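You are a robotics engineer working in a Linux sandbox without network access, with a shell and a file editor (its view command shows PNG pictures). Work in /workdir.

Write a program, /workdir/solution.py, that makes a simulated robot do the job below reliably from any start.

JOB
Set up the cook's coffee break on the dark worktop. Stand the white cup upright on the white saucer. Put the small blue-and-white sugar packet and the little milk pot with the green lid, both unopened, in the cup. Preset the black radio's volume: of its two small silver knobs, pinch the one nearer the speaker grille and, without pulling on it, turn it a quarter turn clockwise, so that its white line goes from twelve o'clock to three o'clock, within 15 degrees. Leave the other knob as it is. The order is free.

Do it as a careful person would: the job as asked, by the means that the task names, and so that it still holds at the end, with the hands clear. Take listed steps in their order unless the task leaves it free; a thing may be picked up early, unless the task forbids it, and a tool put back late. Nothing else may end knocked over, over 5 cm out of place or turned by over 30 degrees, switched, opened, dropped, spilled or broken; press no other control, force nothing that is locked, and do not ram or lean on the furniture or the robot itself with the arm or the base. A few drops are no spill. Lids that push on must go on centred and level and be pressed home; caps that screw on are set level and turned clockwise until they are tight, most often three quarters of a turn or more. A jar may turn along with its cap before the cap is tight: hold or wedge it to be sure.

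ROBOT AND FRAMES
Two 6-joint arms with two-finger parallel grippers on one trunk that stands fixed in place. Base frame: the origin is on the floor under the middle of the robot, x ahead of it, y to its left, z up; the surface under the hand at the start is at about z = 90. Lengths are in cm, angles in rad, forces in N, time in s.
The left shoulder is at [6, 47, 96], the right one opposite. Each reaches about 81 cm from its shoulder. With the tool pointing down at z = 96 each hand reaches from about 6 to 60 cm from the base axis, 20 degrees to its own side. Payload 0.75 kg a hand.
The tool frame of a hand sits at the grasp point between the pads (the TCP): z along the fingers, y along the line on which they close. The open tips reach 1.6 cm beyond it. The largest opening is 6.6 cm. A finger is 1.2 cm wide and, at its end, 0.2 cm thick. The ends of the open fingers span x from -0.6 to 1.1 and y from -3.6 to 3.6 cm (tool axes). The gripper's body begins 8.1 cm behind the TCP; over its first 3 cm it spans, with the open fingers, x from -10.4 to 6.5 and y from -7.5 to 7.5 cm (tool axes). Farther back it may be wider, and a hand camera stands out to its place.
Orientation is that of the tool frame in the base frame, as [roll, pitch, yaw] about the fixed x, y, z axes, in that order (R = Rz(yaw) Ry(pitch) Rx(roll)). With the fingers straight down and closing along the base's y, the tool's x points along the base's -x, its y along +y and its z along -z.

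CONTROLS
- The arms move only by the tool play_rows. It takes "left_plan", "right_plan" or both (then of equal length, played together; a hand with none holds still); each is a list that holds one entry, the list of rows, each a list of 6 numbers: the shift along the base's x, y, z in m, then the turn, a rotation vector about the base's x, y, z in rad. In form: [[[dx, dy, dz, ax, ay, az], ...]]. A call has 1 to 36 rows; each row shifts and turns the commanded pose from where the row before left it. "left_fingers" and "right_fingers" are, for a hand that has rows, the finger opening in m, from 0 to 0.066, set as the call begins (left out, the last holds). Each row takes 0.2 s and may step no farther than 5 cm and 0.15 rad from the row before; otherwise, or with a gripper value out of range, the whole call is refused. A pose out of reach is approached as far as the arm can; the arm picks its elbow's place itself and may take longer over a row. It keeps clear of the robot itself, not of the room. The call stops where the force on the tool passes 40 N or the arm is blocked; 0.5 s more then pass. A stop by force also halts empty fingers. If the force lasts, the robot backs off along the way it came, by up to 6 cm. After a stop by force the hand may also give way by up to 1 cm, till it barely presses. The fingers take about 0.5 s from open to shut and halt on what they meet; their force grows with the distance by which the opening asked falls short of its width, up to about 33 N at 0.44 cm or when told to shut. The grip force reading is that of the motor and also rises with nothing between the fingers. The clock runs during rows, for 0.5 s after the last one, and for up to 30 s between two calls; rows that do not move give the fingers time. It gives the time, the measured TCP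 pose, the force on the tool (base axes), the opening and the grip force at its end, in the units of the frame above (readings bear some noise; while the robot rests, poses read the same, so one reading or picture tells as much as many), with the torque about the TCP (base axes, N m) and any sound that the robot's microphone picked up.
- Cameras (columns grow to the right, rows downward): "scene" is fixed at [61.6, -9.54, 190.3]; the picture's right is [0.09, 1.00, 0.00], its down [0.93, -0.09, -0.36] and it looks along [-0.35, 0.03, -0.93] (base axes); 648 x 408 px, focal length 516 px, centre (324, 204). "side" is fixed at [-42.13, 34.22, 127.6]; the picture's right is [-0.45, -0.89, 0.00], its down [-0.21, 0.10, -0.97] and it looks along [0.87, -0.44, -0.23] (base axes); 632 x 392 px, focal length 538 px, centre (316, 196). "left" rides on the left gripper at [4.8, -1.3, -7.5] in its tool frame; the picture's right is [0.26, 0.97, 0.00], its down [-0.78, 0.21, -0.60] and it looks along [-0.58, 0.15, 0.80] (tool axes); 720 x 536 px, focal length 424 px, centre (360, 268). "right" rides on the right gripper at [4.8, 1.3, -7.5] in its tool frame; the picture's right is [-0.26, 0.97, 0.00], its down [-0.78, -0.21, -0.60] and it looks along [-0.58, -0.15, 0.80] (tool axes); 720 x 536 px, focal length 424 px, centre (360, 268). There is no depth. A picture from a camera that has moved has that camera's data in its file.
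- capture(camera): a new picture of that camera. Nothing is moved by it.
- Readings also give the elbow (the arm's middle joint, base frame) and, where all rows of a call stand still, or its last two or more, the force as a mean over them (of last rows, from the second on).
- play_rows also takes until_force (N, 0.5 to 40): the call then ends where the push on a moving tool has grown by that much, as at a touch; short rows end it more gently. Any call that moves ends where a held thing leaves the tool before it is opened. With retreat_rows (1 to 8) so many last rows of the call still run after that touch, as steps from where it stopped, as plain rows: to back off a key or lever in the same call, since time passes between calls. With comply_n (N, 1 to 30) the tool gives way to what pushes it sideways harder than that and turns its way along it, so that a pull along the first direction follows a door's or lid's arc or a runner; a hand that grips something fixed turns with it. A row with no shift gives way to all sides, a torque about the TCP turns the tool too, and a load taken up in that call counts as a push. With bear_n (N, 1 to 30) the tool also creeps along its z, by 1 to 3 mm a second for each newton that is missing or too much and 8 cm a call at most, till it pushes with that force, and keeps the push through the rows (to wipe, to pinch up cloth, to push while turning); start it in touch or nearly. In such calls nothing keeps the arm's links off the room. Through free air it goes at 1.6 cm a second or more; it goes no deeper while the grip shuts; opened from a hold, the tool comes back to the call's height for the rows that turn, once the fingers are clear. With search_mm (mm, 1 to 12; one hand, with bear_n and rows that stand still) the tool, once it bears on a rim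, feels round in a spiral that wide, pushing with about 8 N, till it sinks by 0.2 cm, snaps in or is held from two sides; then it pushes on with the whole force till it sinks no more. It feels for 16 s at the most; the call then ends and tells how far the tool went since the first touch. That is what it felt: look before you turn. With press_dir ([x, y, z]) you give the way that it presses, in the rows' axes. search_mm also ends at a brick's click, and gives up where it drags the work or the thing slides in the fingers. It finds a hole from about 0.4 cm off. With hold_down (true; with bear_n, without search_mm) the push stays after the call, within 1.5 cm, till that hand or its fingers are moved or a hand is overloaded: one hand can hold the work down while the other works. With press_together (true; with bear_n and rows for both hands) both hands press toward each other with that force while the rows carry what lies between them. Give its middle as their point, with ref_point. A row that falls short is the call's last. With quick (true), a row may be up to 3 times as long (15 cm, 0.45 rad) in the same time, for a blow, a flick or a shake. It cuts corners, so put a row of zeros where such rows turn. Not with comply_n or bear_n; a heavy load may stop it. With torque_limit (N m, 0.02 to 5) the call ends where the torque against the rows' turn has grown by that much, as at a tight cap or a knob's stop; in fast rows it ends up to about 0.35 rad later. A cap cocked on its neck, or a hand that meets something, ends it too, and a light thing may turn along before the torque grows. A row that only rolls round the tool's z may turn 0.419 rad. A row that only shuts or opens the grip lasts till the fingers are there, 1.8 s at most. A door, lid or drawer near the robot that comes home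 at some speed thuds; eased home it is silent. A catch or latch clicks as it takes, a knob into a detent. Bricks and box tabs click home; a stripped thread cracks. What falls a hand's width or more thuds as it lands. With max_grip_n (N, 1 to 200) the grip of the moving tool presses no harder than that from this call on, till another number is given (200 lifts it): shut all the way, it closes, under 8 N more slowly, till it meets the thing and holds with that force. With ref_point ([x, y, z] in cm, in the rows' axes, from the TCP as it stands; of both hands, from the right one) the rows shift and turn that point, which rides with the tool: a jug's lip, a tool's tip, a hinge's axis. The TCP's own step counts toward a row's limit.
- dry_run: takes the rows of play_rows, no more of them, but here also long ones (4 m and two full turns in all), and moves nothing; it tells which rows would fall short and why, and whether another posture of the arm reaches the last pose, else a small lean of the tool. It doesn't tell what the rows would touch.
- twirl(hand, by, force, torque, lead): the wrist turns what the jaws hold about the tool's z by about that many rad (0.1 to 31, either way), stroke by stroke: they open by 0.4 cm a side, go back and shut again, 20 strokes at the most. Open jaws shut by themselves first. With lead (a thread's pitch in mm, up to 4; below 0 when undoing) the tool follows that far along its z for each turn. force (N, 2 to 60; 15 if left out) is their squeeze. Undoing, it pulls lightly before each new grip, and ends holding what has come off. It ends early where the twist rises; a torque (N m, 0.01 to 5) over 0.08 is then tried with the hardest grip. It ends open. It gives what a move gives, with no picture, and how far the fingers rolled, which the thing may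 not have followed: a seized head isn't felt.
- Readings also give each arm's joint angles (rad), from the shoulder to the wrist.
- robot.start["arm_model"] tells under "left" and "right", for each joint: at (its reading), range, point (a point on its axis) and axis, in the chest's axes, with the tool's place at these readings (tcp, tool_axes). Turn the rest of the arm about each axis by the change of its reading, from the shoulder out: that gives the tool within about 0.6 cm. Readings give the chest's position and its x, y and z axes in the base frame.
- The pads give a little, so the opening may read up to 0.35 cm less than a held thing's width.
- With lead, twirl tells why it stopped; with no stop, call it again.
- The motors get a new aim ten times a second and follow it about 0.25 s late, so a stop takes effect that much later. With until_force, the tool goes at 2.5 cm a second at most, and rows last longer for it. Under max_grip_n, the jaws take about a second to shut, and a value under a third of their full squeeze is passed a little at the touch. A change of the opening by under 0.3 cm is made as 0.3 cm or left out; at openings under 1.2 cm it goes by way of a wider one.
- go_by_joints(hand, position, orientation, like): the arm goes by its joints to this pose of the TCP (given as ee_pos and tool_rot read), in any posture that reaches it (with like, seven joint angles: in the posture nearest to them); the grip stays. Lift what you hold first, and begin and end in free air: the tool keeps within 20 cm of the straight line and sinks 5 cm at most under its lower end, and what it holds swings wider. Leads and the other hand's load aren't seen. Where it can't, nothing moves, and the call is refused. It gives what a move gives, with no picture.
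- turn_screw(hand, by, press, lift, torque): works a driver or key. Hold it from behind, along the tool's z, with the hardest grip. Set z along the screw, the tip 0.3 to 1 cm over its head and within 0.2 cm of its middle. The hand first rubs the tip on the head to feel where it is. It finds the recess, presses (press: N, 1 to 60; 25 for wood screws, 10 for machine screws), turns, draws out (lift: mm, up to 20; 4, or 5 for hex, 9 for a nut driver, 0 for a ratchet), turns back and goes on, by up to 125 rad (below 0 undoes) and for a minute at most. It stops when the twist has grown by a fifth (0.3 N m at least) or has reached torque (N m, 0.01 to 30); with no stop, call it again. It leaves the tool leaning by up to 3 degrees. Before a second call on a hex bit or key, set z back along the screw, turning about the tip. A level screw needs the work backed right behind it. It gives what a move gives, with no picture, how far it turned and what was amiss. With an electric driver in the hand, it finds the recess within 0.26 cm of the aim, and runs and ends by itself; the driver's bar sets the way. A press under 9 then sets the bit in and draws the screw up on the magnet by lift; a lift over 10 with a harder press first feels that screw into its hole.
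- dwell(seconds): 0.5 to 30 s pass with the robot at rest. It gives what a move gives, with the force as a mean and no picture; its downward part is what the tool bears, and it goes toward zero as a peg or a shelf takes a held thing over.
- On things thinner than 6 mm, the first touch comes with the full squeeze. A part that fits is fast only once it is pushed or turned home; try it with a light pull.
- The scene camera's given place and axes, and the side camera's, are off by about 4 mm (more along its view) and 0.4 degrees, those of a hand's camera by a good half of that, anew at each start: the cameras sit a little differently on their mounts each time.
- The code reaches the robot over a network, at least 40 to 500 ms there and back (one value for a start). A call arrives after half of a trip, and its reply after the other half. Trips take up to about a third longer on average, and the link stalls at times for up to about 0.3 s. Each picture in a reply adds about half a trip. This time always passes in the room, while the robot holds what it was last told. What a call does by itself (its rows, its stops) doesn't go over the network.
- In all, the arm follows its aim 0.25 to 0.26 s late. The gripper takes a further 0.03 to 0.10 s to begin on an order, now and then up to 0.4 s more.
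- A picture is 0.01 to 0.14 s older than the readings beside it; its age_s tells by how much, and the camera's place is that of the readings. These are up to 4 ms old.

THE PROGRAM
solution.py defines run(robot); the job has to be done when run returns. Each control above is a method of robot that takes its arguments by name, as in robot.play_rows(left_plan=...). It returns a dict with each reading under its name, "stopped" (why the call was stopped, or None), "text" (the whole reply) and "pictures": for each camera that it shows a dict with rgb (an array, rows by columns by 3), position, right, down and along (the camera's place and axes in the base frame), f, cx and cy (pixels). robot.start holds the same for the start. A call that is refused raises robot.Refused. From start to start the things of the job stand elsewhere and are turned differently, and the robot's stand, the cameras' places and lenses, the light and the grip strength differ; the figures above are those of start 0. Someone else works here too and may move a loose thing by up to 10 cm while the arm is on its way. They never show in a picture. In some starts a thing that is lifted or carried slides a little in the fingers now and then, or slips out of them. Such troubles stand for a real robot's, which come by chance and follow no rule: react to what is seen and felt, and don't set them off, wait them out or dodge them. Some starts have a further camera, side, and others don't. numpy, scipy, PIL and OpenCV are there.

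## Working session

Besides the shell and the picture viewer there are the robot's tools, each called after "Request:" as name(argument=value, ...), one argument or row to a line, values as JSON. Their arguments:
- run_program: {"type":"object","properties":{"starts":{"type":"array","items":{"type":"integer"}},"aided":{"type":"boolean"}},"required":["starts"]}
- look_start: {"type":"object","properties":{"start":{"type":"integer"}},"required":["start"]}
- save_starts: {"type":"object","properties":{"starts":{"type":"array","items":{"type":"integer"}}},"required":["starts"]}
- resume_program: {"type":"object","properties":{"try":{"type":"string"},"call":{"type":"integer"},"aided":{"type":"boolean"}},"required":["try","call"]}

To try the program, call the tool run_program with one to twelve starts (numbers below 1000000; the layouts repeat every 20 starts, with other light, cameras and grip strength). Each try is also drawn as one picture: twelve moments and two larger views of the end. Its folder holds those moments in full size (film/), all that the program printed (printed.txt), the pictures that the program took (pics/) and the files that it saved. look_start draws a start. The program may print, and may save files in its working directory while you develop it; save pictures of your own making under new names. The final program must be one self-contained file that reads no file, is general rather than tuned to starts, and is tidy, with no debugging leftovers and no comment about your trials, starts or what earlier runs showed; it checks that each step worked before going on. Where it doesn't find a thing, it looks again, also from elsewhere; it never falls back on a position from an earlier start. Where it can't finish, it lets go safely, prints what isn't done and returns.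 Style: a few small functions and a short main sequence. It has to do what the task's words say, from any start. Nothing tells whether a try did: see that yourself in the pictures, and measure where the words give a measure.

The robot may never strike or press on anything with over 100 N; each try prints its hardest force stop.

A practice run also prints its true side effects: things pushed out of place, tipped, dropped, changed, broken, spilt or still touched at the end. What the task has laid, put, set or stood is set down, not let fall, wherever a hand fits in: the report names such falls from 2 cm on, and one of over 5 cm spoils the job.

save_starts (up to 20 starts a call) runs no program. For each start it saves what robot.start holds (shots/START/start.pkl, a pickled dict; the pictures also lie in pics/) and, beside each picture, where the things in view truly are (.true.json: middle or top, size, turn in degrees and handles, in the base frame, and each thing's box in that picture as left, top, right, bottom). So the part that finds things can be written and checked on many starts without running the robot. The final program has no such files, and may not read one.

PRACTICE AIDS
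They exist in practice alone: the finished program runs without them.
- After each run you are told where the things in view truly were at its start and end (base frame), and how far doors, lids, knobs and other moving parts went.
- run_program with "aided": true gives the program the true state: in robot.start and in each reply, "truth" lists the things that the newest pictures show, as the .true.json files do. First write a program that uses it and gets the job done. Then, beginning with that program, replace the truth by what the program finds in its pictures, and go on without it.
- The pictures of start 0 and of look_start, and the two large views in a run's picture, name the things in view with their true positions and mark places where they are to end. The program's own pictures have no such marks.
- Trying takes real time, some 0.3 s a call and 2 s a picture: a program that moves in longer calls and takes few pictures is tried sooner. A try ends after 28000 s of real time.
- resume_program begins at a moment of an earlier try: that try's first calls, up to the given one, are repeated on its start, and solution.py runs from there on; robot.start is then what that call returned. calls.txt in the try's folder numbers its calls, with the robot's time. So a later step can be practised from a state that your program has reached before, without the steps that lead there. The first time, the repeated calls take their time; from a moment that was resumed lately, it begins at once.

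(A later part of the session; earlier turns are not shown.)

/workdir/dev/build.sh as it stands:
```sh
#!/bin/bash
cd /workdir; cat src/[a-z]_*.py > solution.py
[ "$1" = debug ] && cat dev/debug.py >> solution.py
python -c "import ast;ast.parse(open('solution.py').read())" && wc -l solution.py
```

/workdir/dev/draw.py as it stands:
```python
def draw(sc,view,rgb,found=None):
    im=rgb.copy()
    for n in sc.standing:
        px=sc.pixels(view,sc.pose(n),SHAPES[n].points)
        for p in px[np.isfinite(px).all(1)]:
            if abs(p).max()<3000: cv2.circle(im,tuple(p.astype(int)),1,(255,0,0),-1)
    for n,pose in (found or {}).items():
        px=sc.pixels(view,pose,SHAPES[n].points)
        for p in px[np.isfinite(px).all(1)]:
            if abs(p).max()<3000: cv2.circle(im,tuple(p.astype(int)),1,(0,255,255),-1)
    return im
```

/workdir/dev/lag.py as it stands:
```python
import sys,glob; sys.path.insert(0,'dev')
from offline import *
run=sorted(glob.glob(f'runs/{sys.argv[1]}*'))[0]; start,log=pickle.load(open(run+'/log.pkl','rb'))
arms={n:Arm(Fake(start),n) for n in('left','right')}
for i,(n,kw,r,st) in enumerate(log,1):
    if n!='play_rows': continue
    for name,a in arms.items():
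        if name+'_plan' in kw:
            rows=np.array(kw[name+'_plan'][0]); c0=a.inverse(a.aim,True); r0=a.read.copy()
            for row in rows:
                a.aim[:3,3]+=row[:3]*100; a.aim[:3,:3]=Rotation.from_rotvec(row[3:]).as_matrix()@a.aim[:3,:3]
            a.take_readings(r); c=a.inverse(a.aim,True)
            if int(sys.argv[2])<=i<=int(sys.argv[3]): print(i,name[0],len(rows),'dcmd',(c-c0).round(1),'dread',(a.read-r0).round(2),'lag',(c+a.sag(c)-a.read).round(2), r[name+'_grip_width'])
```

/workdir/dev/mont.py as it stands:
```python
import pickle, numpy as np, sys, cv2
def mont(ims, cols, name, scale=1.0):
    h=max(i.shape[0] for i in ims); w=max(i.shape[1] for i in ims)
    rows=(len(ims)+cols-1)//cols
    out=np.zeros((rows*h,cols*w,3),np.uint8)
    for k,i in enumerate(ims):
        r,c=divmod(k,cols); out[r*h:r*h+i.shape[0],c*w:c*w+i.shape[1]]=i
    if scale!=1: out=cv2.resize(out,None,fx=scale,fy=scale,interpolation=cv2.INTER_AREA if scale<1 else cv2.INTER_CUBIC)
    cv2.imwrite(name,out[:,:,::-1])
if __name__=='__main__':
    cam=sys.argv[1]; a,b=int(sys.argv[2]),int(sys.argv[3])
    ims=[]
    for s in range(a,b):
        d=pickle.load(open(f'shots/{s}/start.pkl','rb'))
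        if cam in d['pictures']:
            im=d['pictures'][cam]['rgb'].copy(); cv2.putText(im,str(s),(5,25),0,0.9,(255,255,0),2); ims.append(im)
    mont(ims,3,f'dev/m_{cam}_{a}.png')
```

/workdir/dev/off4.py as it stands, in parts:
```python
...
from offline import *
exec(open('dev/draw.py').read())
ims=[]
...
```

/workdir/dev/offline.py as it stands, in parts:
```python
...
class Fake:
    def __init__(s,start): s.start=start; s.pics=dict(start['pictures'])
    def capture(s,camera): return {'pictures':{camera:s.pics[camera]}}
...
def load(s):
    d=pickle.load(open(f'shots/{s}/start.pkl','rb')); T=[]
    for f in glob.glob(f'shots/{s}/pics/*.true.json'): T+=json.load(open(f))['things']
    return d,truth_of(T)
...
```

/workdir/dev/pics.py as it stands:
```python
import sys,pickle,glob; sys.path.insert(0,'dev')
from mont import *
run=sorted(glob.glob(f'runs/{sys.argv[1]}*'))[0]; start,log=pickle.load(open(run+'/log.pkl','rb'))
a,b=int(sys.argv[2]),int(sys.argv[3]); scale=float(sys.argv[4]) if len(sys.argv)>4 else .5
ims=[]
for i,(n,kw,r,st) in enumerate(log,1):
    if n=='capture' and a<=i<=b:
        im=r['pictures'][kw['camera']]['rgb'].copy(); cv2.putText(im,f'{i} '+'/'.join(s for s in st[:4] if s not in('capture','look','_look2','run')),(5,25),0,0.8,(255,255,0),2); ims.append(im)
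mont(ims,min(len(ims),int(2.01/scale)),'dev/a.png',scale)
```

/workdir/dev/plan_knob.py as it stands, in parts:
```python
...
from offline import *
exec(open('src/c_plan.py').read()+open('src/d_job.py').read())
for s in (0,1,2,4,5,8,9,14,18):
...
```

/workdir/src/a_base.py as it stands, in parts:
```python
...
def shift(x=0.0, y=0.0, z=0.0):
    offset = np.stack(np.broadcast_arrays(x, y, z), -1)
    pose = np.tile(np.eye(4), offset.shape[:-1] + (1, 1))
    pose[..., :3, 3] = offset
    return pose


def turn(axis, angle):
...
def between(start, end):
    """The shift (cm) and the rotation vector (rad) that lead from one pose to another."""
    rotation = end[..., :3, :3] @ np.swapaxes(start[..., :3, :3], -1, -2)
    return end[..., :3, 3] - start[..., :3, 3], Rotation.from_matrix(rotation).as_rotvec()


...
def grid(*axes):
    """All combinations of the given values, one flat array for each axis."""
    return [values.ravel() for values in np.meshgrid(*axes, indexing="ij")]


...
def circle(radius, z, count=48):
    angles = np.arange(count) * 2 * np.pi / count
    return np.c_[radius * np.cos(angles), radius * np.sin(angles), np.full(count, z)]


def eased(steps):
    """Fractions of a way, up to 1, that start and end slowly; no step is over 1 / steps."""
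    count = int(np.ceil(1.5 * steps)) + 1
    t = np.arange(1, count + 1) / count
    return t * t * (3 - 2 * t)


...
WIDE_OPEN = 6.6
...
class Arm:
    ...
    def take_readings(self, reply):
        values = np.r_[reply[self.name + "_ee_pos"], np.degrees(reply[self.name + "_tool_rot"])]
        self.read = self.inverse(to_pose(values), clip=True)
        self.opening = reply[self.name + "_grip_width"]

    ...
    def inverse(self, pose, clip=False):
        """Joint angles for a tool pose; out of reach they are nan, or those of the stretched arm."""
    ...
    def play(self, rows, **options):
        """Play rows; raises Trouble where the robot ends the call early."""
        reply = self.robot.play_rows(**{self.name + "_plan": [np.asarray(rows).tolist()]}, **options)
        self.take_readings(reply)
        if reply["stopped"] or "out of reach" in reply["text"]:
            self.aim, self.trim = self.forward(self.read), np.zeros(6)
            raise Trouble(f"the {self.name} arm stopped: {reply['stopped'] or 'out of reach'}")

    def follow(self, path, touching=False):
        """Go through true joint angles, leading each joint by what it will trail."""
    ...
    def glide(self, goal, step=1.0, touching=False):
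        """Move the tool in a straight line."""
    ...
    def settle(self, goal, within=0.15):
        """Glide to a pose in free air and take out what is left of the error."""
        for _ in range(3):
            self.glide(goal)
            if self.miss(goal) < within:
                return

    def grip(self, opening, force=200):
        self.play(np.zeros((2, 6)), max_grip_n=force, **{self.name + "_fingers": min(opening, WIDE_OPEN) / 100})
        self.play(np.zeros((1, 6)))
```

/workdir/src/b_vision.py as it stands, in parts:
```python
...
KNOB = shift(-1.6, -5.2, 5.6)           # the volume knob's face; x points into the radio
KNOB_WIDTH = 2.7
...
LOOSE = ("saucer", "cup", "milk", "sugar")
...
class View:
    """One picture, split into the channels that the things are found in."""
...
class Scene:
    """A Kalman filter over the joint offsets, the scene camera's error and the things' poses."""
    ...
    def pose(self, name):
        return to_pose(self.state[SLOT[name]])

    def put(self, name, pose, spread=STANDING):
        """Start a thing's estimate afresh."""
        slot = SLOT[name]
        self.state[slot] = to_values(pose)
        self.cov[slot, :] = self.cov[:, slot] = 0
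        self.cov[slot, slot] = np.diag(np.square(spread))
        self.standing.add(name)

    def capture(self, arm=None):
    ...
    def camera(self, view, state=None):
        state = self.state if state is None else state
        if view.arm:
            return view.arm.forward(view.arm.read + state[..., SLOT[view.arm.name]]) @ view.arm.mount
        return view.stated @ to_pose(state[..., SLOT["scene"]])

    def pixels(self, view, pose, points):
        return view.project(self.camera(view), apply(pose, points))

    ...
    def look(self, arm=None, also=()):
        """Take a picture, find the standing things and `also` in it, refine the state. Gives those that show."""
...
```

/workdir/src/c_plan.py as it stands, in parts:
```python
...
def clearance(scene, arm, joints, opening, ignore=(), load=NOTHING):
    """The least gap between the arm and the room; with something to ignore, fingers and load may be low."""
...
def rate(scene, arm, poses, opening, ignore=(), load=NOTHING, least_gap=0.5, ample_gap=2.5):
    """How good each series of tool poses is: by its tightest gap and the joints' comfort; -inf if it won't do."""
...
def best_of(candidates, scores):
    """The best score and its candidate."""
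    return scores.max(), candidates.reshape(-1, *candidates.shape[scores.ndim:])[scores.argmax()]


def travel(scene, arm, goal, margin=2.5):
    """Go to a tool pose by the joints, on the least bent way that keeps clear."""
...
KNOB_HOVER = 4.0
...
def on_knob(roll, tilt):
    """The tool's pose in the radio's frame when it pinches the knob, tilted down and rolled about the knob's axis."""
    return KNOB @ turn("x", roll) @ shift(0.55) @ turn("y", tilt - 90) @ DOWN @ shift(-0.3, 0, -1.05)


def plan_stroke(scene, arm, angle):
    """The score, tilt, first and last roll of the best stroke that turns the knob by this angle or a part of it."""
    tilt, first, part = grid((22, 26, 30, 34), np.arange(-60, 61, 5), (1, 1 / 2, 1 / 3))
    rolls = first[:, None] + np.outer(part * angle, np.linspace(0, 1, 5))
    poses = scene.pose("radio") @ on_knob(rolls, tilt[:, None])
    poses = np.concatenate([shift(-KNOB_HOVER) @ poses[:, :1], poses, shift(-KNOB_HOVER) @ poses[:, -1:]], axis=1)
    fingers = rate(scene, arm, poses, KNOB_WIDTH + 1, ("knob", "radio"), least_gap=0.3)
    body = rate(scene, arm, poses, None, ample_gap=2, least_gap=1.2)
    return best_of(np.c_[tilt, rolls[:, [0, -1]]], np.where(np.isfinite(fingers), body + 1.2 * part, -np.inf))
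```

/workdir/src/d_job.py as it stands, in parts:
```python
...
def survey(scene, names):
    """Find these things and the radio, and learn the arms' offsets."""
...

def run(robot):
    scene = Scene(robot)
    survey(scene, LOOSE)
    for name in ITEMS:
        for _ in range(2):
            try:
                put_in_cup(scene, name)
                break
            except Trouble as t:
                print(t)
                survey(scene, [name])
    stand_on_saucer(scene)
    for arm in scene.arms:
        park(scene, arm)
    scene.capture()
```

```bash
cd /workdir && cat > /tmp/k.py <<'E'
import sys; sys.path.insert(0,'dev')
from offline import *
exec(open('src/c_plan.py').read()+open('src/d_job.py').read())
for s,ai in ((2,1),(0,0)):
    d,T=load(s); sc=Scene(Fake(d))
    for n,p in T.items(): sc.put(n,shift(*p[:3])@turn('z',p[3]))
    sc.put('cup',sc.pose('saucer')@shift(z=.8)@turn('z',90)); sc.standing-={'milk','sugar'}
    a=sc.arms[ai]; rolls=np.arange(-60,61,15)
    for tilt in (22,30,36,42):
        q=a.inverse(sc.pose('radio')@on_knob(rolls,tilt))
        print(tilt,'body',clearance(sc,a,q,None).round(1),'fing',clearance(sc,a,q,3.7,('knob','radio')).round(1)); 
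        if tilt==30: print(q.T.round(0))
E
python /tmp/k.py
```

```text
22 body [-0.8  0.5  1.9  2.3  2.9  2.3  1.9  0.5 -0.8] fing [-0.8  0.5  0.9  0.8  0.5  0.3  0.3  0.3 -0.8]
30 body [-0.1  1.4  3.1  3.6  4.3  3.6  3.1  1.4 -0.1] fing [-0.1  1.3  1.   0.8  0.5  0.1  0.1  0.1 -0.1]
[[  50.   49.   47.   45.   42.   39.   36.   33.   30.]
 [  45.   41.   37.   33.   29.   27.   26.   26.   28.]
 [ -12.   -9.   -5.   -1.    4.    9.   13.   17.   20.]
 [ -85.  -81.  -79.  -79.  -83.  -95. -122. -155. -173.]
 [  71.   64.   55.   46.   36.   26.   21.   24.   33.]
 [  57.   67.   78.   90.  106.  129.  166. -151. -121.]]
36 body [0.3 2.  2.  2.9 3.8 2.9 2.4 2.  0.3] fing [0.3 1.4 1.  0.8 0.5 0.  0.  0.  0.2]
42 body [0.5 0.5 0.6 2.2 3.  2.2 1.5 1.1 0.8] fing [0.8 1.4 1.  0.8 0.5 0.  0.  0.  0.2]
22 body [-0.8  0.5  1.9  2.3  2.9  2.3  1.9  0.5 -0.8] fing [-0.8  0.5  0.9  0.8  0.5  0.3  0.3  0.3 -0.8]
30 body [-0.1  1.4  3.1  3.6  4.3  3.6  3.1  1.4 -0.1] fing [-0.1  1.3  1.   0.8  0.5  0.1  0.1  0.1 -0.1]
[[ -43.  -45.  -47.  -49.  -51.  -53.  -55.  -56.  -57.]
 [  36.   35.   36.   38.   42.   46.   51.   56.   61.]
 [   5.    1.   -4.  -11.  -17.  -24.  -31.  -37.  -43.]
 [ 147.  122.   95.   78.   71.   69.   70.   73.   78.]
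 [  30.   25.   28.   36.   46.   56.   65.   73.   80.]
 [ 142.  178. -143. -115.  -96.  -81.  -68.  -55.  -44.]]
36 body [0.3 2.  2.  2.9 3.8 2.9 2.4 2.  0.3] fing [0.3 1.4 1.  0.8 0.5 0.  0.  0.  0.2]
42 body [0.5 0.5 0.6 2.2 3.  2.2 1.5 1.1 0.8] fing [0.8 1.4 1.  0.8 0.5 0.  0.  0.  0.2]
```

```bash
cd /workdir && python - <<'E'
p='src/c_plan.py'; s=open(p).read()
old=s[s.index("def plan_stroke("):]
new='''def plan_stroke(scene, arm, angle):
    """The score, tilt, first and last roll of the best stroke that turns the knob by this angle or a part of it."""
    tilt, first, most = grid((24, 28, 32), np.arange(-50, 51, 5), (50, 32))
    rolls = first[:, None] + np.outer(np.clip(angle, -most, most), np.linspace(0, 1, 4))
    poses = scene.pose("radio") @ on_knob(rolls, tilt[:, None])
    poses = np.concatenate([shift(-KNOB_HOVER) @ poses[:, :1], poses, shift(-KNOB_HOVER) @ poses[:, -1:]], axis=1)
    scores = rate(scene, arm, poses, None, least_gap=1.0, ample_gap=2.2) + 0.03 * abs(rolls[:, -1] - first)
    return best_of(np.c_[tilt, first, rolls[:, -1]], scores)
'''
s=s.replace(old,new); open(p,'w').write(s)
p='src/d_job.py'; s=open(p).read()
old=s[s.index("def run(robot)"):]
new='''def stroke_knob(scene, angle, force):
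    plans = {arm: plan_stroke(scene, arm, angle) for arm in scene.arms}
    arm = max(plans, key=lambda arm: plans[arm][0])
    tilt, first, last = plans[arm][1]
    print(arm.name, plans[arm])
    travel(scene, arm, shift(-KNOB_HOVER) @ scene.pose("radio") @ on_knob(first, tilt))
    scene.look(arm)
    arm.grip(KNOB_WIDTH + 1.1)
    arm.settle(shift(-2) @ scene.pose("radio") @ on_knob(first, tilt))
    scene.look(arm)
    arm.settle(scene.pose("radio") @ on_knob(first, tilt))
    scene.capture(arm)
    arm.grip(0, force)
    print("knob gripped", arm.opening)
    rolls = first + (last - first) * eased(abs(last - first) / 4)
    path = shift(0.1) @ scene.pose("radio") @ on_knob(rolls, tilt)
    arm.follow(arm.inverse(path), touching=True)
    print("end of stroke", between(path[-1], arm.pose))
    scene.capture(arm)
    arm.grip(KNOB_WIDTH + 1.1)
    arm.glide(shift(-KNOB_HOVER) @ arm.pose)
    arm.grip(WIDE_OPEN)
    scene.look(arm)


def run(robot):
    scene = Scene(robot)
    survey(scene, LOOSE)
    stroke_knob(scene, 45, 10)
    stroke_knob(scene, 45, 10)
'''
s=s.replace(old,new); open(p,'w').write(s)
E
python dev/plan_knob.py; dev/build.sh debug
```

```text
0 [53.3  9.8] [ 43.2 -10.3] [('l', 3.2, [32.0, -15.0, 35.0]), ('r', -inf, [24.0, -50.0, 0.0]), ('l', 3.0, [32.0, -10.0, 35.0]), ('r', -inf, [24.0, -50.0, -5.0])] 0.0
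1 [53.3 -5.2] [ 42.2 -19.5] [('l', -inf, [24.0, -50.0, 0.0]), ('r', 2.9, [28.0, -35.0, 15.0]), ('l', -inf, [24.0, -50.0, -5.0]), ('r', 3.0, [28.0, -35.0, 10.0])] 0.0
2 [ 53.3 -20.2] [ 35.9 -39.3] [('l', -inf, [24.0, -50.0, 0.0]), ('r', 3.1, [32.0, -40.0, 10.0]), ('l', -inf, [24.0, -50.0, -5.0]), ('r', 3.0, [32.0, -40.0, 5.0])] 0.0
4 [58.3 14.8] [40.4 -5.9] [('l', 3.2, [32.0, -10.0, 40.0]), ('r', -inf, [24.0, -50.0, 0.0]), ('l', 3.0, [32.0, -10.0, 35.0]), ('r', -inf, [24.0, -50.0, -5.0])] 0.0
5 [ 53.3 -10.2] [ 43.2 -26.6] [('l', -inf, [24.0, -50.0, 0.0]), ('r', 3.2, [32.0, -35.0, 15.0]), ('l', -inf, [24.0, -50.0, -5.0]), ('r', 3.0, [32.0, -35.0, 10.0])] 0.0
8 [ 53.3 -15.2] [ 39.  -35.5] [('l', -inf, [24.0, -50.0, 0.0]), ('r', 3.1, [32.0, -40.0, 10.0]), ('l', -inf, [24.0, -50.0, -5.0]), ('r', 3.0, [32.0, -35.0, 10.0])] 0.0
9 [ 58.3 -15.2] [ 38.4 -35.5] [('l', -inf, [24.0, -50.0, 0.0]), ('r', 3.2, [32.0, -40.0, 10.0]), ('l', -inf, [24.0, -50.0, -5.0]), ('r', 3.0, [32.0, -35.0, 10.0])] 0.0
14 [53.3 -0.2] [ 41.9 -21.2] [('l', 2.6, [32.0, -30.0, 2.0]), ('r', 2.6, [32.0, -5.0, 27.0]), ('l', 2.6, [32.0, -30.0, 2.0]), ('r', 2.9, [32.0, -5.0, 40.0])] 0.0
18 [ 58.3 -20.2] [ 39.7 -35.2] [('l', -inf, [24.0, -50.0, 0.0]), ('r', 3.1, [32.0, -40.0, 10.0]), ('l', -inf, [24.0, -50.0, -5.0]), ('r', 3.0, [32.0, -35.0, 10.0])] 0.0
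910 solution.py
```

Request:
run_program(
  starts=[2,14],
  aided=true,
)

```text
start 2: the program ran to its end; ended at 127 s after 60 calls; force stops 0; side effects: none; picture: runs/010_start2/film.png
truly, at the start (base frame, cm): coffee cup middle [31.2, -5.6, 93.3], turned 61.0 degrees; saucer by the waffle iron middle [35.9, -39.3, 90.9], turned 9.0 degrees; sugar cube pack middle [33.8, -16.7, 90.6], turned -126.0 degrees; milk portion middle [45.0, -10.2, 90.8], turned 156.0 degrees; radio volume knob middle [54.1, -20.2, 95.6], turned to 0.0 degrees (shut 0.0, open 270.0); radio tuning knob middle [54.1, -24.9, 95.6], turned to 0.0 degrees (shut 0.0, open 270.0); kettle switch middle [57.9, -56.0, 93.8], turned to 0.0 degrees (shut 0.0, open 14.0); radio cord middle [61.3, -32.4, 91.3]; radio middle [59.2, -15.0, 99.6], turned -90.0 degrees; kettle lid middle [68.9, -57.4, 111.5], turned to -0.0 degrees (shut 0.0, open 82.0); radio plug middle [70.0, -37.0, 92.1], turned -89.0 degrees; kettle middle [67.2, -59.6, 101.4], turned -125.0 degrees; far cupboard right drawer middle [46.0, -54.1, 76.4], slid to 0.0 (shut 0.0, open 39.0)
truly, at the end (base frame, cm): coffee cup middle [31.2, -5.6, 93.3], turned 61.0 degrees; saucer by the waffle iron middle [35.9, -39.3, 90.9], turned 9.0 degrees; sugar cube pack middle [33.8, -16.7, 90.6], turned -126.0 degrees; milk portion middle [45.0, -10.2, 90.8], turned 156.0 degrees; radio volume knob middle [54.2, -20.2, 95.6], turned to 90.5 degrees (shut 0.0, open 270.0); radio tuning knob middle [54.2, -24.9, 95.6], turned to 0.0 degrees (shut 0.0, open 270.0); radio middle [59.3, -15.0, 99.6], turned -90.0 degrees; radio cord middle [61.3, -32.4, 91.3]; radio plug middle [70.0, -37.0, 92.1],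 turned -89.0 degrees; far cupboard left drawer middle [46.0, 4.5, 76.4], slid to 0.0 (shut 0.0, open 39.0); kettle switch middle [57.9, -56.0, 93.8], turned to 0.0 degrees (shut 0.0, open 14.0); far cupboard right drawer middle [46.0, -54.1, 76.4], slid to 0.0 (shut 0.0, open 39.0); kettle base middle [69.0, -57.0, 91.1], turned -125.0 degrees; kettle middle [67.2, -59.6, 101.4], turned -125.0 degrees; kettle lid middle [68.9, -57.4, 111.5], turned to -0.0 degrees (shut 0.0, open 82.0)
truly, parts that move: radio volume knob turns from 0 (shut) to 270 (open) degrees: 0 at the start, 0 to 90.9 on the way, 90.5 at the end; radio tuning knob turns from 0 (shut) to 270 (open) degrees: 0 at the start, 0 to 0 on the way, 0 at the end; kettle switch turns from 0 (shut) to 14 (open) degrees: 0 at the start, 0 to 0 on the way, 0 at the end; kettle lid turns from 0 (shut) to 82 (open) degrees: -0 at the start, -0 to -0 on the way, -0 at the end; far cupboard right drawer slides from 0 (shut) to 390 (open) mm: 0 at the start, 0 to 0 on the way, 0 at the end; far cupboard left drawer slides from 0 (shut) to 390 (open) mm: 0 at the start, 0 to 0 on the way, 0 at the end
[5 6s] look scene survey: cup[30.8 -6.8 60.1] mil[ 45.5 -10.1  -3.4] sau[ 36.1 -39.1   0.2] sug[ 34.2 -16.6  53.9]
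[7 19s] look left look_round: cup[30.7 -6.7 61.5] mil[ 45.4 -10.   -4.2] sug[ 34.1 -16.5  54.5]
[9 22s] look left look_round: cup[30.5 -6.5 61.2] mil[45.1 -9.8 -6.3] sau[ 35.8 -38.7   0.9] sug[ 33.9 -16.3  53.9]
[11 25s] look left look_round: cup[30.4 -6.6 61.5] mil[45.1 -9.8 -5.9] sau[ 35.8 -38.8   1.4] sug[ 33.8 -16.3  54. ]
[14 38s] look right look_round: mil[45.1 -9.8 -6.1] rad[ 55.1 -14.6   0.1] sug[ 33.8 -16.4  54.1]
[16 43s] look right look_round: mil[ 45.3 -10.   -6.2] rad[ 55.2 -14.8  -0.2] sau[ 36.1 -39.2   1.2] sug[ 34.1 -16.5  54. ]
[18 49s] look right look_round: cup[30.7 -6.8 61.9] mil[ 45.3 -10.   -5.9] rad[ 55.2 -14.8  -0.2] sau[ 36.2 -39.2   1.8] sug[ 34.1 -16.5  54.1]
right (np.float64(2.874179710020468), array([ 32., -25.,  20.]))
[21 62s] look right stroke_knob: rad[ 55.2 -14.8  -0.1]
[24] glide settle off [-0.2  -0.03 -0.21] at [ 51.4 -19.6  96.3]
[25] glide settle off [0.15 0.03 0.18] at [ 51.4 -19.6  96.3]
[26] glide settle off [-0.08 -0.13 -0.31] at [ 51.4 -19.6  96.3]
[27 71s] look right stroke_knob: 
[28] glide settle off [0.01 0.04 0.16] at [ 53.4 -19.6  96.3]
[29] glide settle off [-0.1 -0.  -0.2] at [ 53.4 -19.6  96.3]
[30] glide settle off [0.06 0.03 0.15] at [ 53.4 -19.6  96.3]
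knob gripped 2.71
end of stroke (array([ 0.12, -0.21,  0.23]), array([-0.  , -0.01, -0.01]))
[38] glide stroke_knob off [0.13 0.09 0.03] at [ 49.6 -20.4  96.6]
[41 94s] look right stroke_knob: 
right (np.float64(2.874652362058244), array([ 32., -25.,  20.]))
[43 99s] look right stroke_knob: rad[ 55.2 -14.8  -0.2]
[46] glide settle off [ 0.09  0.12 -0.04] at [ 51.4 -19.6  96.3]
[47] glide settle off [-0.05  0.04  0.  ] at [ 51.4 -19.6  96.3]
[48 106s] look right stroke_knob: 
[49] glide settle off [-0.06 -0.04 -0.04] at [ 53.4 -19.6  96.3]
knob gripped 2.73
end of stroke (array([ 0.14, -0.11, -0.03]), array([ 0.  , -0.01, -0.01]))
[57] glide stroke_knob off [0.16 0.23 0.1 ] at [ 49.7 -20.3  96.4]
[60 126s] look right stroke_knob: 
END calls 60 clock 126 cpu 8

start 14: the program ran to its end; ended at 119 s after 59 calls; force stops 0; side effects: none; picture: runs/010_start14/film.png
truly, at the start (base frame, cm): coffee cup middle [40.3, 12.8, 93.3], turned -3.0 degrees; saucer by the waffle iron middle [41.9, -21.2, 90.9], turned 139.0 degrees; sugar cube pack middle [32.8, 3.9, 90.6], turned -127.0 degrees; milk portion middle [49.9, 9.2, 90.8], turned 98.0 degrees; radio volume knob middle [54.1, -0.2, 95.6], turned to 0.0 degrees (shut 0.0, open 270.0); radio tuning knob middle [54.1, -4.9, 95.6], turned to 0.0 degrees (shut 0.0, open 270.0); radio middle [59.2, 5.0, 99.6], turned -90.0 degrees; radio cord middle [61.3, -12.4, 91.3]
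truly, at the end (base frame, cm): coffee cup middle [40.3, 12.8, 93.3], turned -3.0 degrees; saucer by the waffle iron middle [41.9, -21.2, 90.9], turned 139.0 degrees; sugar cube pack middle [32.8, 3.9, 90.6], turned -127.0 degrees; milk portion middle [49.9, 9.2, 90.8], turned 98.0 degrees; radio volume knob middle [55.3, 0.5, 95.6], turned to 61.5 degrees (shut 0.0, open 270.0); radio tuning knob middle [55.3, -4.2, 95.6], turned to 0.2 degrees (shut 0.0, open 270.0); radio middle [60.3, 5.7, 99.6], turned -89.0 degrees; radio cord middle [61.9, -11.5, 91.3]; radio plug middle [70.0, -17.0, 92.1], turned -94.0 degrees; far cupboard left drawer middle [46.0, 24.5, 76.4], slid to 0.0 (shut 0.0, open 39.0); kettle switch middle [57.9, -36.0, 93.8], turned to 0.0 degrees (shut 0.0, open 14.0); far cupboard right drawer middle [46.0, -34.1, 76.4], slid to 0.0 (shut 0.0, open 39.0); kettle base middle [69.0, -37.0, 91.1], turned -125.0 degrees; kettle middle [67.2, -39.6, 101.4], turned -125.0 degrees; kettle lid middle [68.9, -37.3, 111.5], turned to -0.0 degrees (shut 0.0, open 82.0)
truly, parts that move: radio volume knob turns from 0 (shut) to 270 (open) degrees: 0 at the start, 0 to 61.5 on the way, 61.5 at the end; radio tuning knob turns from 0 (shut) to 270 (open) degrees: 0 at the start, 0 to 0.3 on the way, 0.2 at the end; kettle switch turns from 0 (shut) to 14 (open) degrees: 0 at the start, 0 to 0 on the way, 0 at the end; kettle lid turns from 0 (shut) to 82 (open) degrees: -0 at the start, -0 to -0 on the way, -0 at the end; far cupboard right drawer slides from 0 (shut) to 390 (open) mm: 0 at the start, 0 to 0 on the way, 0 at the end; far cupboard left drawer slides from 0 (shut) to 390 (open) mm: 0 at the start, 0 to 0 on the way, 0 at the end
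[5 11s] look scene survey: cup[ 38.7  12.8 354.9] mil[ 50.    9.1 -11.6] sau[ 41.8 -21.5  -1.6] sug[32.8  3.8 53.3]
[7 24s] look left look_round: cup[ 38.8  12.9 358.5] mil[ 50.    9.2 -10.1] rad[55.1  5.   0.1] sug[32.9  4.  53.2]
[9 27s] look left look_round: cup[ 38.4  12.8 357.3] mil[ 49.6   9.1 -11.1] rad[54.6  5.  -0.2] sau[ 41.6 -21.3  -0.4] sug[32.5  3.8 53.3]
[11 31s] look left look_round: cup[ 38.4  12.8 356.9] mil[ 49.6   9.1 -12.2] rad[54.6  4.9 -0.1] sug[32.5  3.8 53.3]
[14 43s] look right look_round: cup[ 38.7  13.2 357.4] mil[ 49.9   9.5 -12.1] rad[54.9  5.4  0.3] sau[ 42.1 -21.    3. ] sug[32.8  4.1 53.7]
[16 46s] look right look_round: cup[ 38.7  13.3 357.6] mil[ 50.    9.7 -12.1] rad[55.   5.5  0.4] sau[ 42.2 -20.8   3. ]
[18 50s] look right look_round: cup[ 38.8  13.3 357.7] mil[ 50.1   9.7 -12.2] rad[55.1  5.6  0.6] sau[ 42.4 -20.8   3. ] sug[33.   4.3 53.9]
right (np.float64(2.521103332250853), array([32.,  5., 37.]))
[21 65s] look right stroke_knob: rad[55.   5.5  0.3]
[24] glide settle off [-0.25 -0.3  -0.5 ] at [51.2  0.2 96.4]
[25] glide settle off [-0.25 -0.04 -0.48] at [51.2  0.2 96.4]
[26] glide settle off [-0.07 -0.08 -0.2 ] at [51.2  0.2 96.4]
[27 73s] look right stroke_knob: 
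[28] glide settle off [-0.06 -0.   -0.04] at [53.2  0.2 96.4]
knob gripped 2.74
end of stroke (array([ 0.34,  0.37, -0.2 ]), array([-0.  , -0.02, -0.02]))
[36] glide stroke_knob off [ 0.47  0.39 -0.01] at [49.8  0.  96.1]
[39 90s] look right stroke_knob: 
right (np.float64(2.5200088578001236), array([32.,  5., 37.]))
[41 95s] look right stroke_knob: rad[55.   5.5  0.3]
[44] glide settle off [ 0.05 -0.24 -0.  ] at [51.2  0.2 96.4]
[45] glide settle off [-0.08  0.22  0.08] at [51.2  0.2 96.4]
[46] glide settle off [ 0.08 -0.02 -0.1 ] at [51.2  0.2 96.4]
[47 103s] look right stroke_knob: 
[48] glide settle off [-0.05 -0.05  0.04] at [53.2  0.2 96.4]
knob gripped 2.62
end of stroke (array([ 0.31,  0.36, -0.17]), array([-0.  , -0.01, -0.01]))
[56] glide stroke_knob off [ 0.48  0.4  -0.03] at [49.9 -0.1 96.3]
[59 119s] look right stroke_knob: 
END calls 59 clock 119 cpu 9
```

```bash
cd /workdir && python dev/pics.py 010_start2 21 60 && cp dev/a.png dev/b.png && python dev/pics.py 010_start14 21 60 && python -c "
import cv2,numpy as np
a=cv2.imread('dev/a.png');b=cv2.imread('dev/b.png');cv2.imwrite('dev/a.png',np.r_[b[:536],a[:536]])"
```

```text
(no output)
```

View /workdir/dev/a.png

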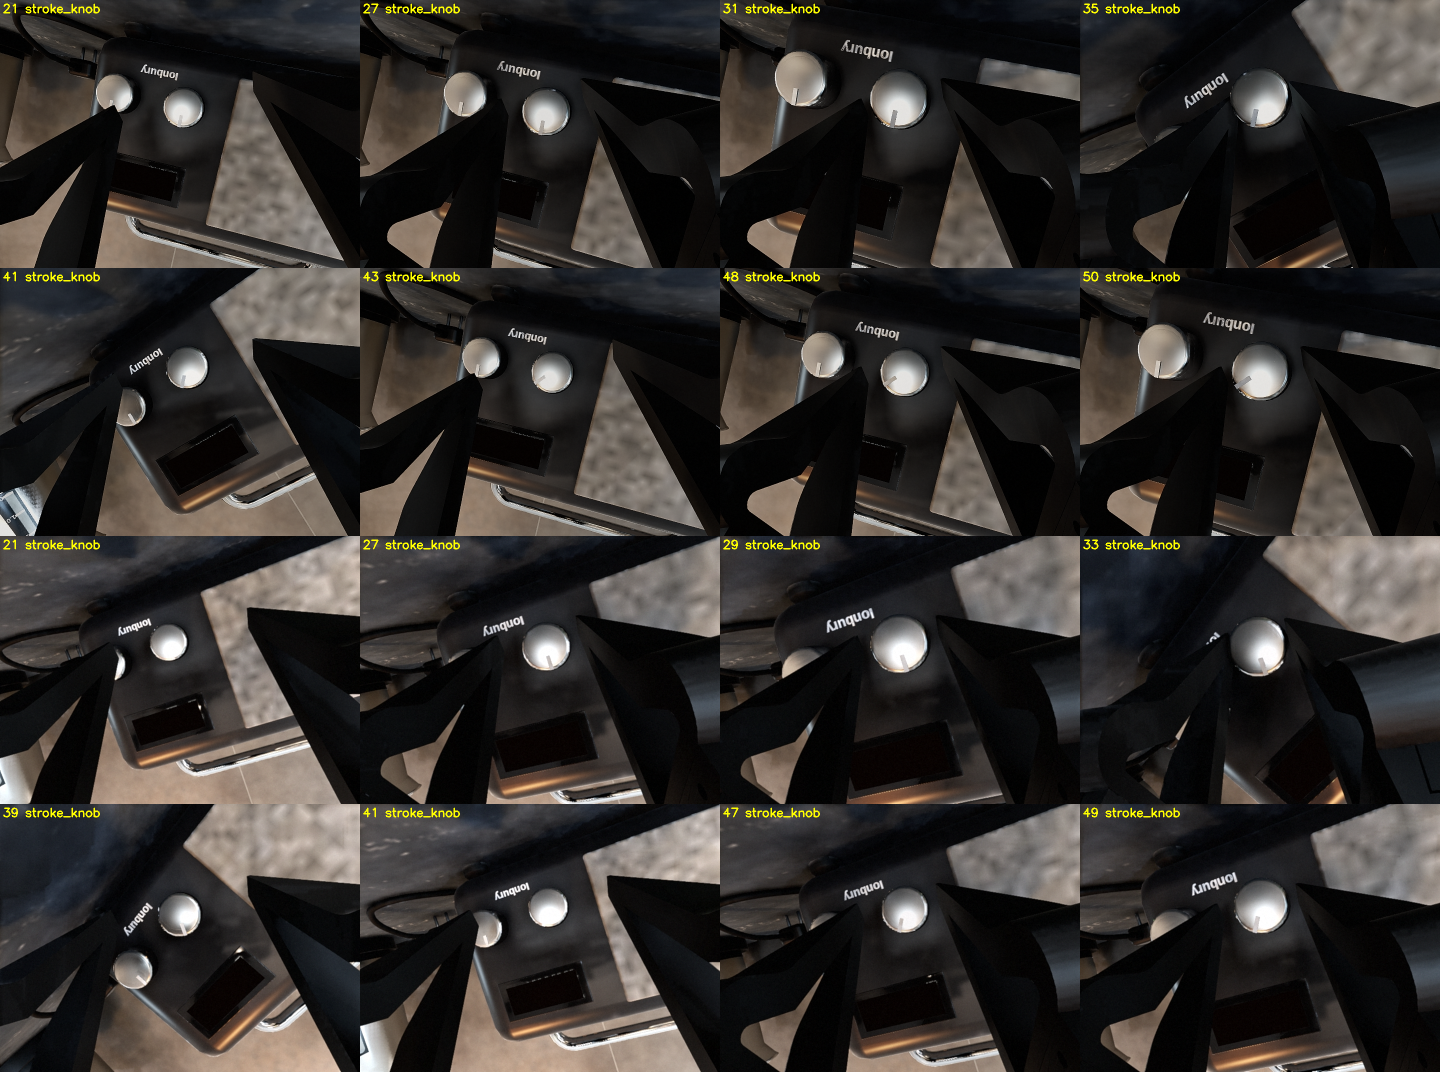

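```bash
cd /workdir && cat > dev/replay.py <<'E'
import sys,glob; sys.path.insert(0,'dev')
from offline import *
exec(open('src/c_plan.py').read()); exec(open('dev/draw.py').read())
def replay(run,also=LOOSE+('radio',)):
    """yields (call, scene, arm, picture, reply, stack) before looking; caller does sc.look"""
    run=sorted(glob.glob(f'runs/{run}*'))[0]; start,log=pickle.load(open(run+'/log.pkl','rb'))
    f=Fake(start); f.pics.update(log[0][2]['pictures']); f.pics.update(log[1][2]['pictures']); sc=Scene(f)
    for i,(n,kw,r,st) in enumerate(log,1):
        if n=='play_rows':
            for a in sc.arms: a.take_readings(r)
        elif i>2:
            c=kw['camera']; f.pics.update(r['pictures']); arm={'left':sc.arms[0],'right':sc.arms[1]}.get(c)
            yield i,sc,arm,r['pictures'][c],r,st
def knob_face(sc,view,rgb,size=1.9,n=120):
    u=np.linspace(-size,size,n); a,b=np.meshgrid(u,u)
    px=sc.pixels(view,sc.pose('radio')@KNOB,np.c_[0*a.ravel(),-a.ravel(),-b.ravel()]).reshape(n,n,2)-.5
    return cv2.remap(rgb,np.nan_to_num(px,nan=-9).astype(np.float32),None,cv2.INTER_LINEAR)
E
cat > /tmp/k.py <<'E'
import sys; sys.path.insert(0,'dev')
from replay import *
ims=[]
for run in('010_start2','010_start14','009_start3'):
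    for i,sc,arm,pic,r,st in replay(run):
        if i>60 or (run[:3]=='009' and i>20): break
        sc.look(arm,LOOSE+('radio',) if i<20 else ())
        if arm and 'radio' in sc.standing:
            v=View(pic,arm); im=knob_face(sc,v,pic['rgb']).copy()
            if im.mean()<5: continue
            d=sc.camera(v)[:3,3]-(sc.pose('radio')@KNOB)[:3,3]
            for k in range(0,360,30): cv2.circle(im,(int(60+1.35/1.9*60*np.cos(np.radians(k))),int(60+1.35/1.9*60*np.sin(np.radians(k)))),1,(255,0,0),-1)
            cv2.putText(im,f'{i} e{np.degrees(np.arcsin(d[2]/norm(d))):.0f} d{norm(d):.0f}',(0,10),0,.4,(255,255,0)); ims.append(im)
mont(ims,12,'dev/a.png')
E
python /tmp/k.py
```

```text
(no output)
```

View /workdir/dev/a.png

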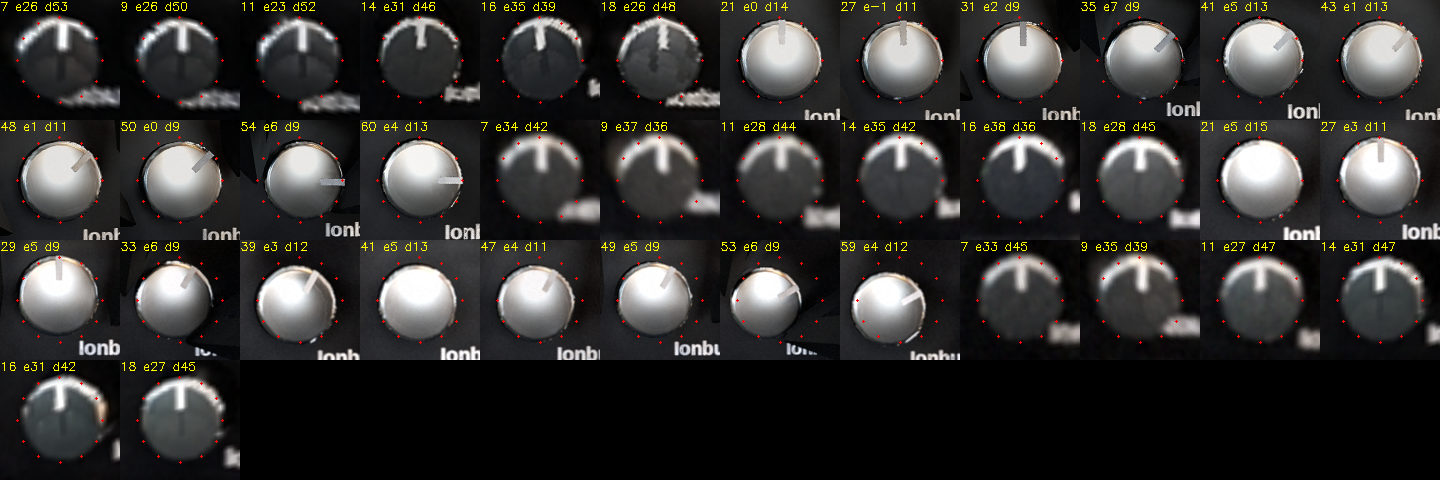

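```bash
cd /workdir && python dev/lag.py 010_start14 20 56 | grep -v "dcmd \[0. 0. 0"; python dev/lag.py 010_start2 20 38| grep -v "dcmd \[0. 0. 0"
```

```text
20 r 36 dcmd [ 61.8  69.8 -39.6 -62.3 -52.7  93. ] dread [ 63.05  67.35 -34.63 -64.17 -54.34  95.58] lag [ 0.09  3.79 -2.77  1.08  0.76 -1.09] 6.6
24 r 9 dcmd [-3.4  3.5 -5.4  2.8  1.6 -4.8] dread [-3.27  3.3  -4.86  2.57  0.74 -4.51] lag [-0.01  3.93 -2.99  0.92  1.56 -0.94] 3.8
25 r 4 dcmd [ 0.4  0.6 -1.2  0.2  0.8 -0.8] dread [ 0.21  0.69 -1.27  0.23  0.74 -0.53] lag [ 0.16  3.85 -2.92  0.94  1.58 -1.19] 3.8
26 r 4 dcmd [-0.4  0.1 -0.7  0.1  0.2 -0.4] dread [-0.12  0.07 -0.58  0.1   0.27 -0.43] lag [-0.11  3.85 -3.04  0.89  1.48 -1.13] 3.8
28 r 7 dcmd [-1.8  2.7 -5.3  1.8 -0.9 -3.6] dread [-1.81  2.39 -4.64  1.55 -0.9  -3.24] lag [-0.08  4.2  -3.71  1.11  1.52 -1.52] 3.8
32 r 15 dcmd [ -3.8 -10.6  21.2 -21.3 -23.6  49.2] dread [ -3.34  -7.28  18.8  -21.72 -21.92  49.19] lag [-0.47  0.67 -0.77  1.21 -0.19 -1.36] 2.74
36 r 9 dcmd [ 4.4 -2.7  5.9 -5.4  5.   7.8] dread [ 4.06 -2.65  5.79 -6.04  4.65  8.27] lag [ 0.02  0.61 -0.75  1.97  0.23 -1.89] 3.84
40 r 22 dcmd [  2.8   7.4 -16.2  24.7  19.2 -51.1] dread [  2.85   4.15 -14.86  25.04  17.72 -51.12] lag [-0.18  3.83 -2.08  0.93  1.51 -1.03] 6.6
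44 r 7 dcmd [-1.5  3.  -5.8  0.4  0.1 -2.5] dread [-1.65  2.83 -4.9   0.8  -0.05 -2.7 ] lag [ 0.04  4.03 -3.24  0.65  1.54 -1.1 ] 3.8
45 r 4 dcmd [ 0.6  0.3 -0.4 -0.8  0.1  0.5] dread [ 0.44  0.57 -0.82 -0.68  0.26  0.16] lag [ 0.2   3.77 -2.78  0.51  1.43 -0.74] 3.8
46 r 4 dcmd [-0.6 -2.   1.1  0.5 -0.5 -0.1] dread [-0.31 -0.08  0.25  0.39 -0.19 -0.17] lag [-0.04  1.79 -1.94  0.64  1.09 -0.62] 3.8
48 r 6 dcmd [-1.7  4.5 -5.8  1.6  0.2 -3.9] dread [-1.62  2.29 -4.29  1.   -0.48 -3.04] lag [-0.1   4.04 -3.45  1.24  1.76 -1.48] 3.8
52 r 15 dcmd [ -3.8 -10.6  21.3 -21.  -24.4  49.1] dread [ -3.69  -7.7   19.47 -21.48 -23.23  49.54] lag [-0.31  0.8  -0.86  1.16  0.22 -1.1 ] 2.65
56 r 9 dcmd [ 4.1 -3.   6.4 -6.8  4.3  9. ] dread [ 3.95 -2.74  5.66 -4.99  4.38  7.22] lag [ 0.11  0.55 -0.35  0.95  0.29 -0.8 ] 3.84
20 r 24 dcmd [ 51.7  50.5  -2.9 -76.7 -49.8  83.8] dread [ 51.92  49.12  -0.78 -77.51 -50.38  84.49] lag [ 0.16  2.4  -0.7   0.56  0.28 -0.32] 6.59
24 r 7 dcmd [-2.7  2.5 -4.5  1.3 -0.3 -3.3] dread [-2.31  2.18 -3.84  1.22 -0.56 -2.9 ] lag [-0.19  2.55 -1.09  0.68  0.56 -0.52] 3.8
25 r 4 dcmd [-0.   0.2 -0.5 -0.5  0.8  0.1] dread [-0.03  0.46 -1.09 -0.29  0.88 -0.31] lag [-0.18  2.31 -0.51  0.5   0.52 -0.13] 3.8
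26 r 4 dcmd [ 0.  -2.   1.2  0.6 -0.8  0.4] dread [-0.03 -0.08  0.83  0.15 -0.43  0.61] lag [-0.13  0.33 -0.17  0.91  0.11 -0.3 ] 3.8
28 r 7 dcmd [-1.9  4.  -4.8  0.5 -1.2 -3. ] dread [-1.87  2.04 -4.38  0.88 -0.98 -2.91] lag [-0.2   2.33 -0.6   0.49 -0.09 -0.34] 3.8
29 r 4 dcmd [-0.   0.   1.  -0.7 -0.2  0.6] dread [ 0.01  0.05  0.66 -0.52 -0.39  0.65] lag [-0.23  2.32 -0.22  0.28  0.15 -0.36] 3.8
30 r 4 dcmd [-0.   0.  -1.1  0.5  0.7 -0.7] dread [-0.03  0.06 -0.73  0.35  0.46 -0.7 ] lag [-0.24  2.27 -0.57  0.42  0.38 -0.35] 3.8
34 r 20 dcmd [ -9.1 -11.4  15.7 -21.5 -31.8  55.1] dread [ -9.03  -9.64  15.05 -21.21 -30.43  55.39] lag [-0.31  0.45  0.24  0.18 -1.05 -0.38] 2.73
38 r 9 dcmd [ 4.4 -4.9  7.3 -2.8  4.9  5.7] dread [ 4.17 -4.46  6.8  -1.69  4.17  4.55] lag [-0.07  0.02  0.64 -0.45 -0.25  0.38] 3.82
```

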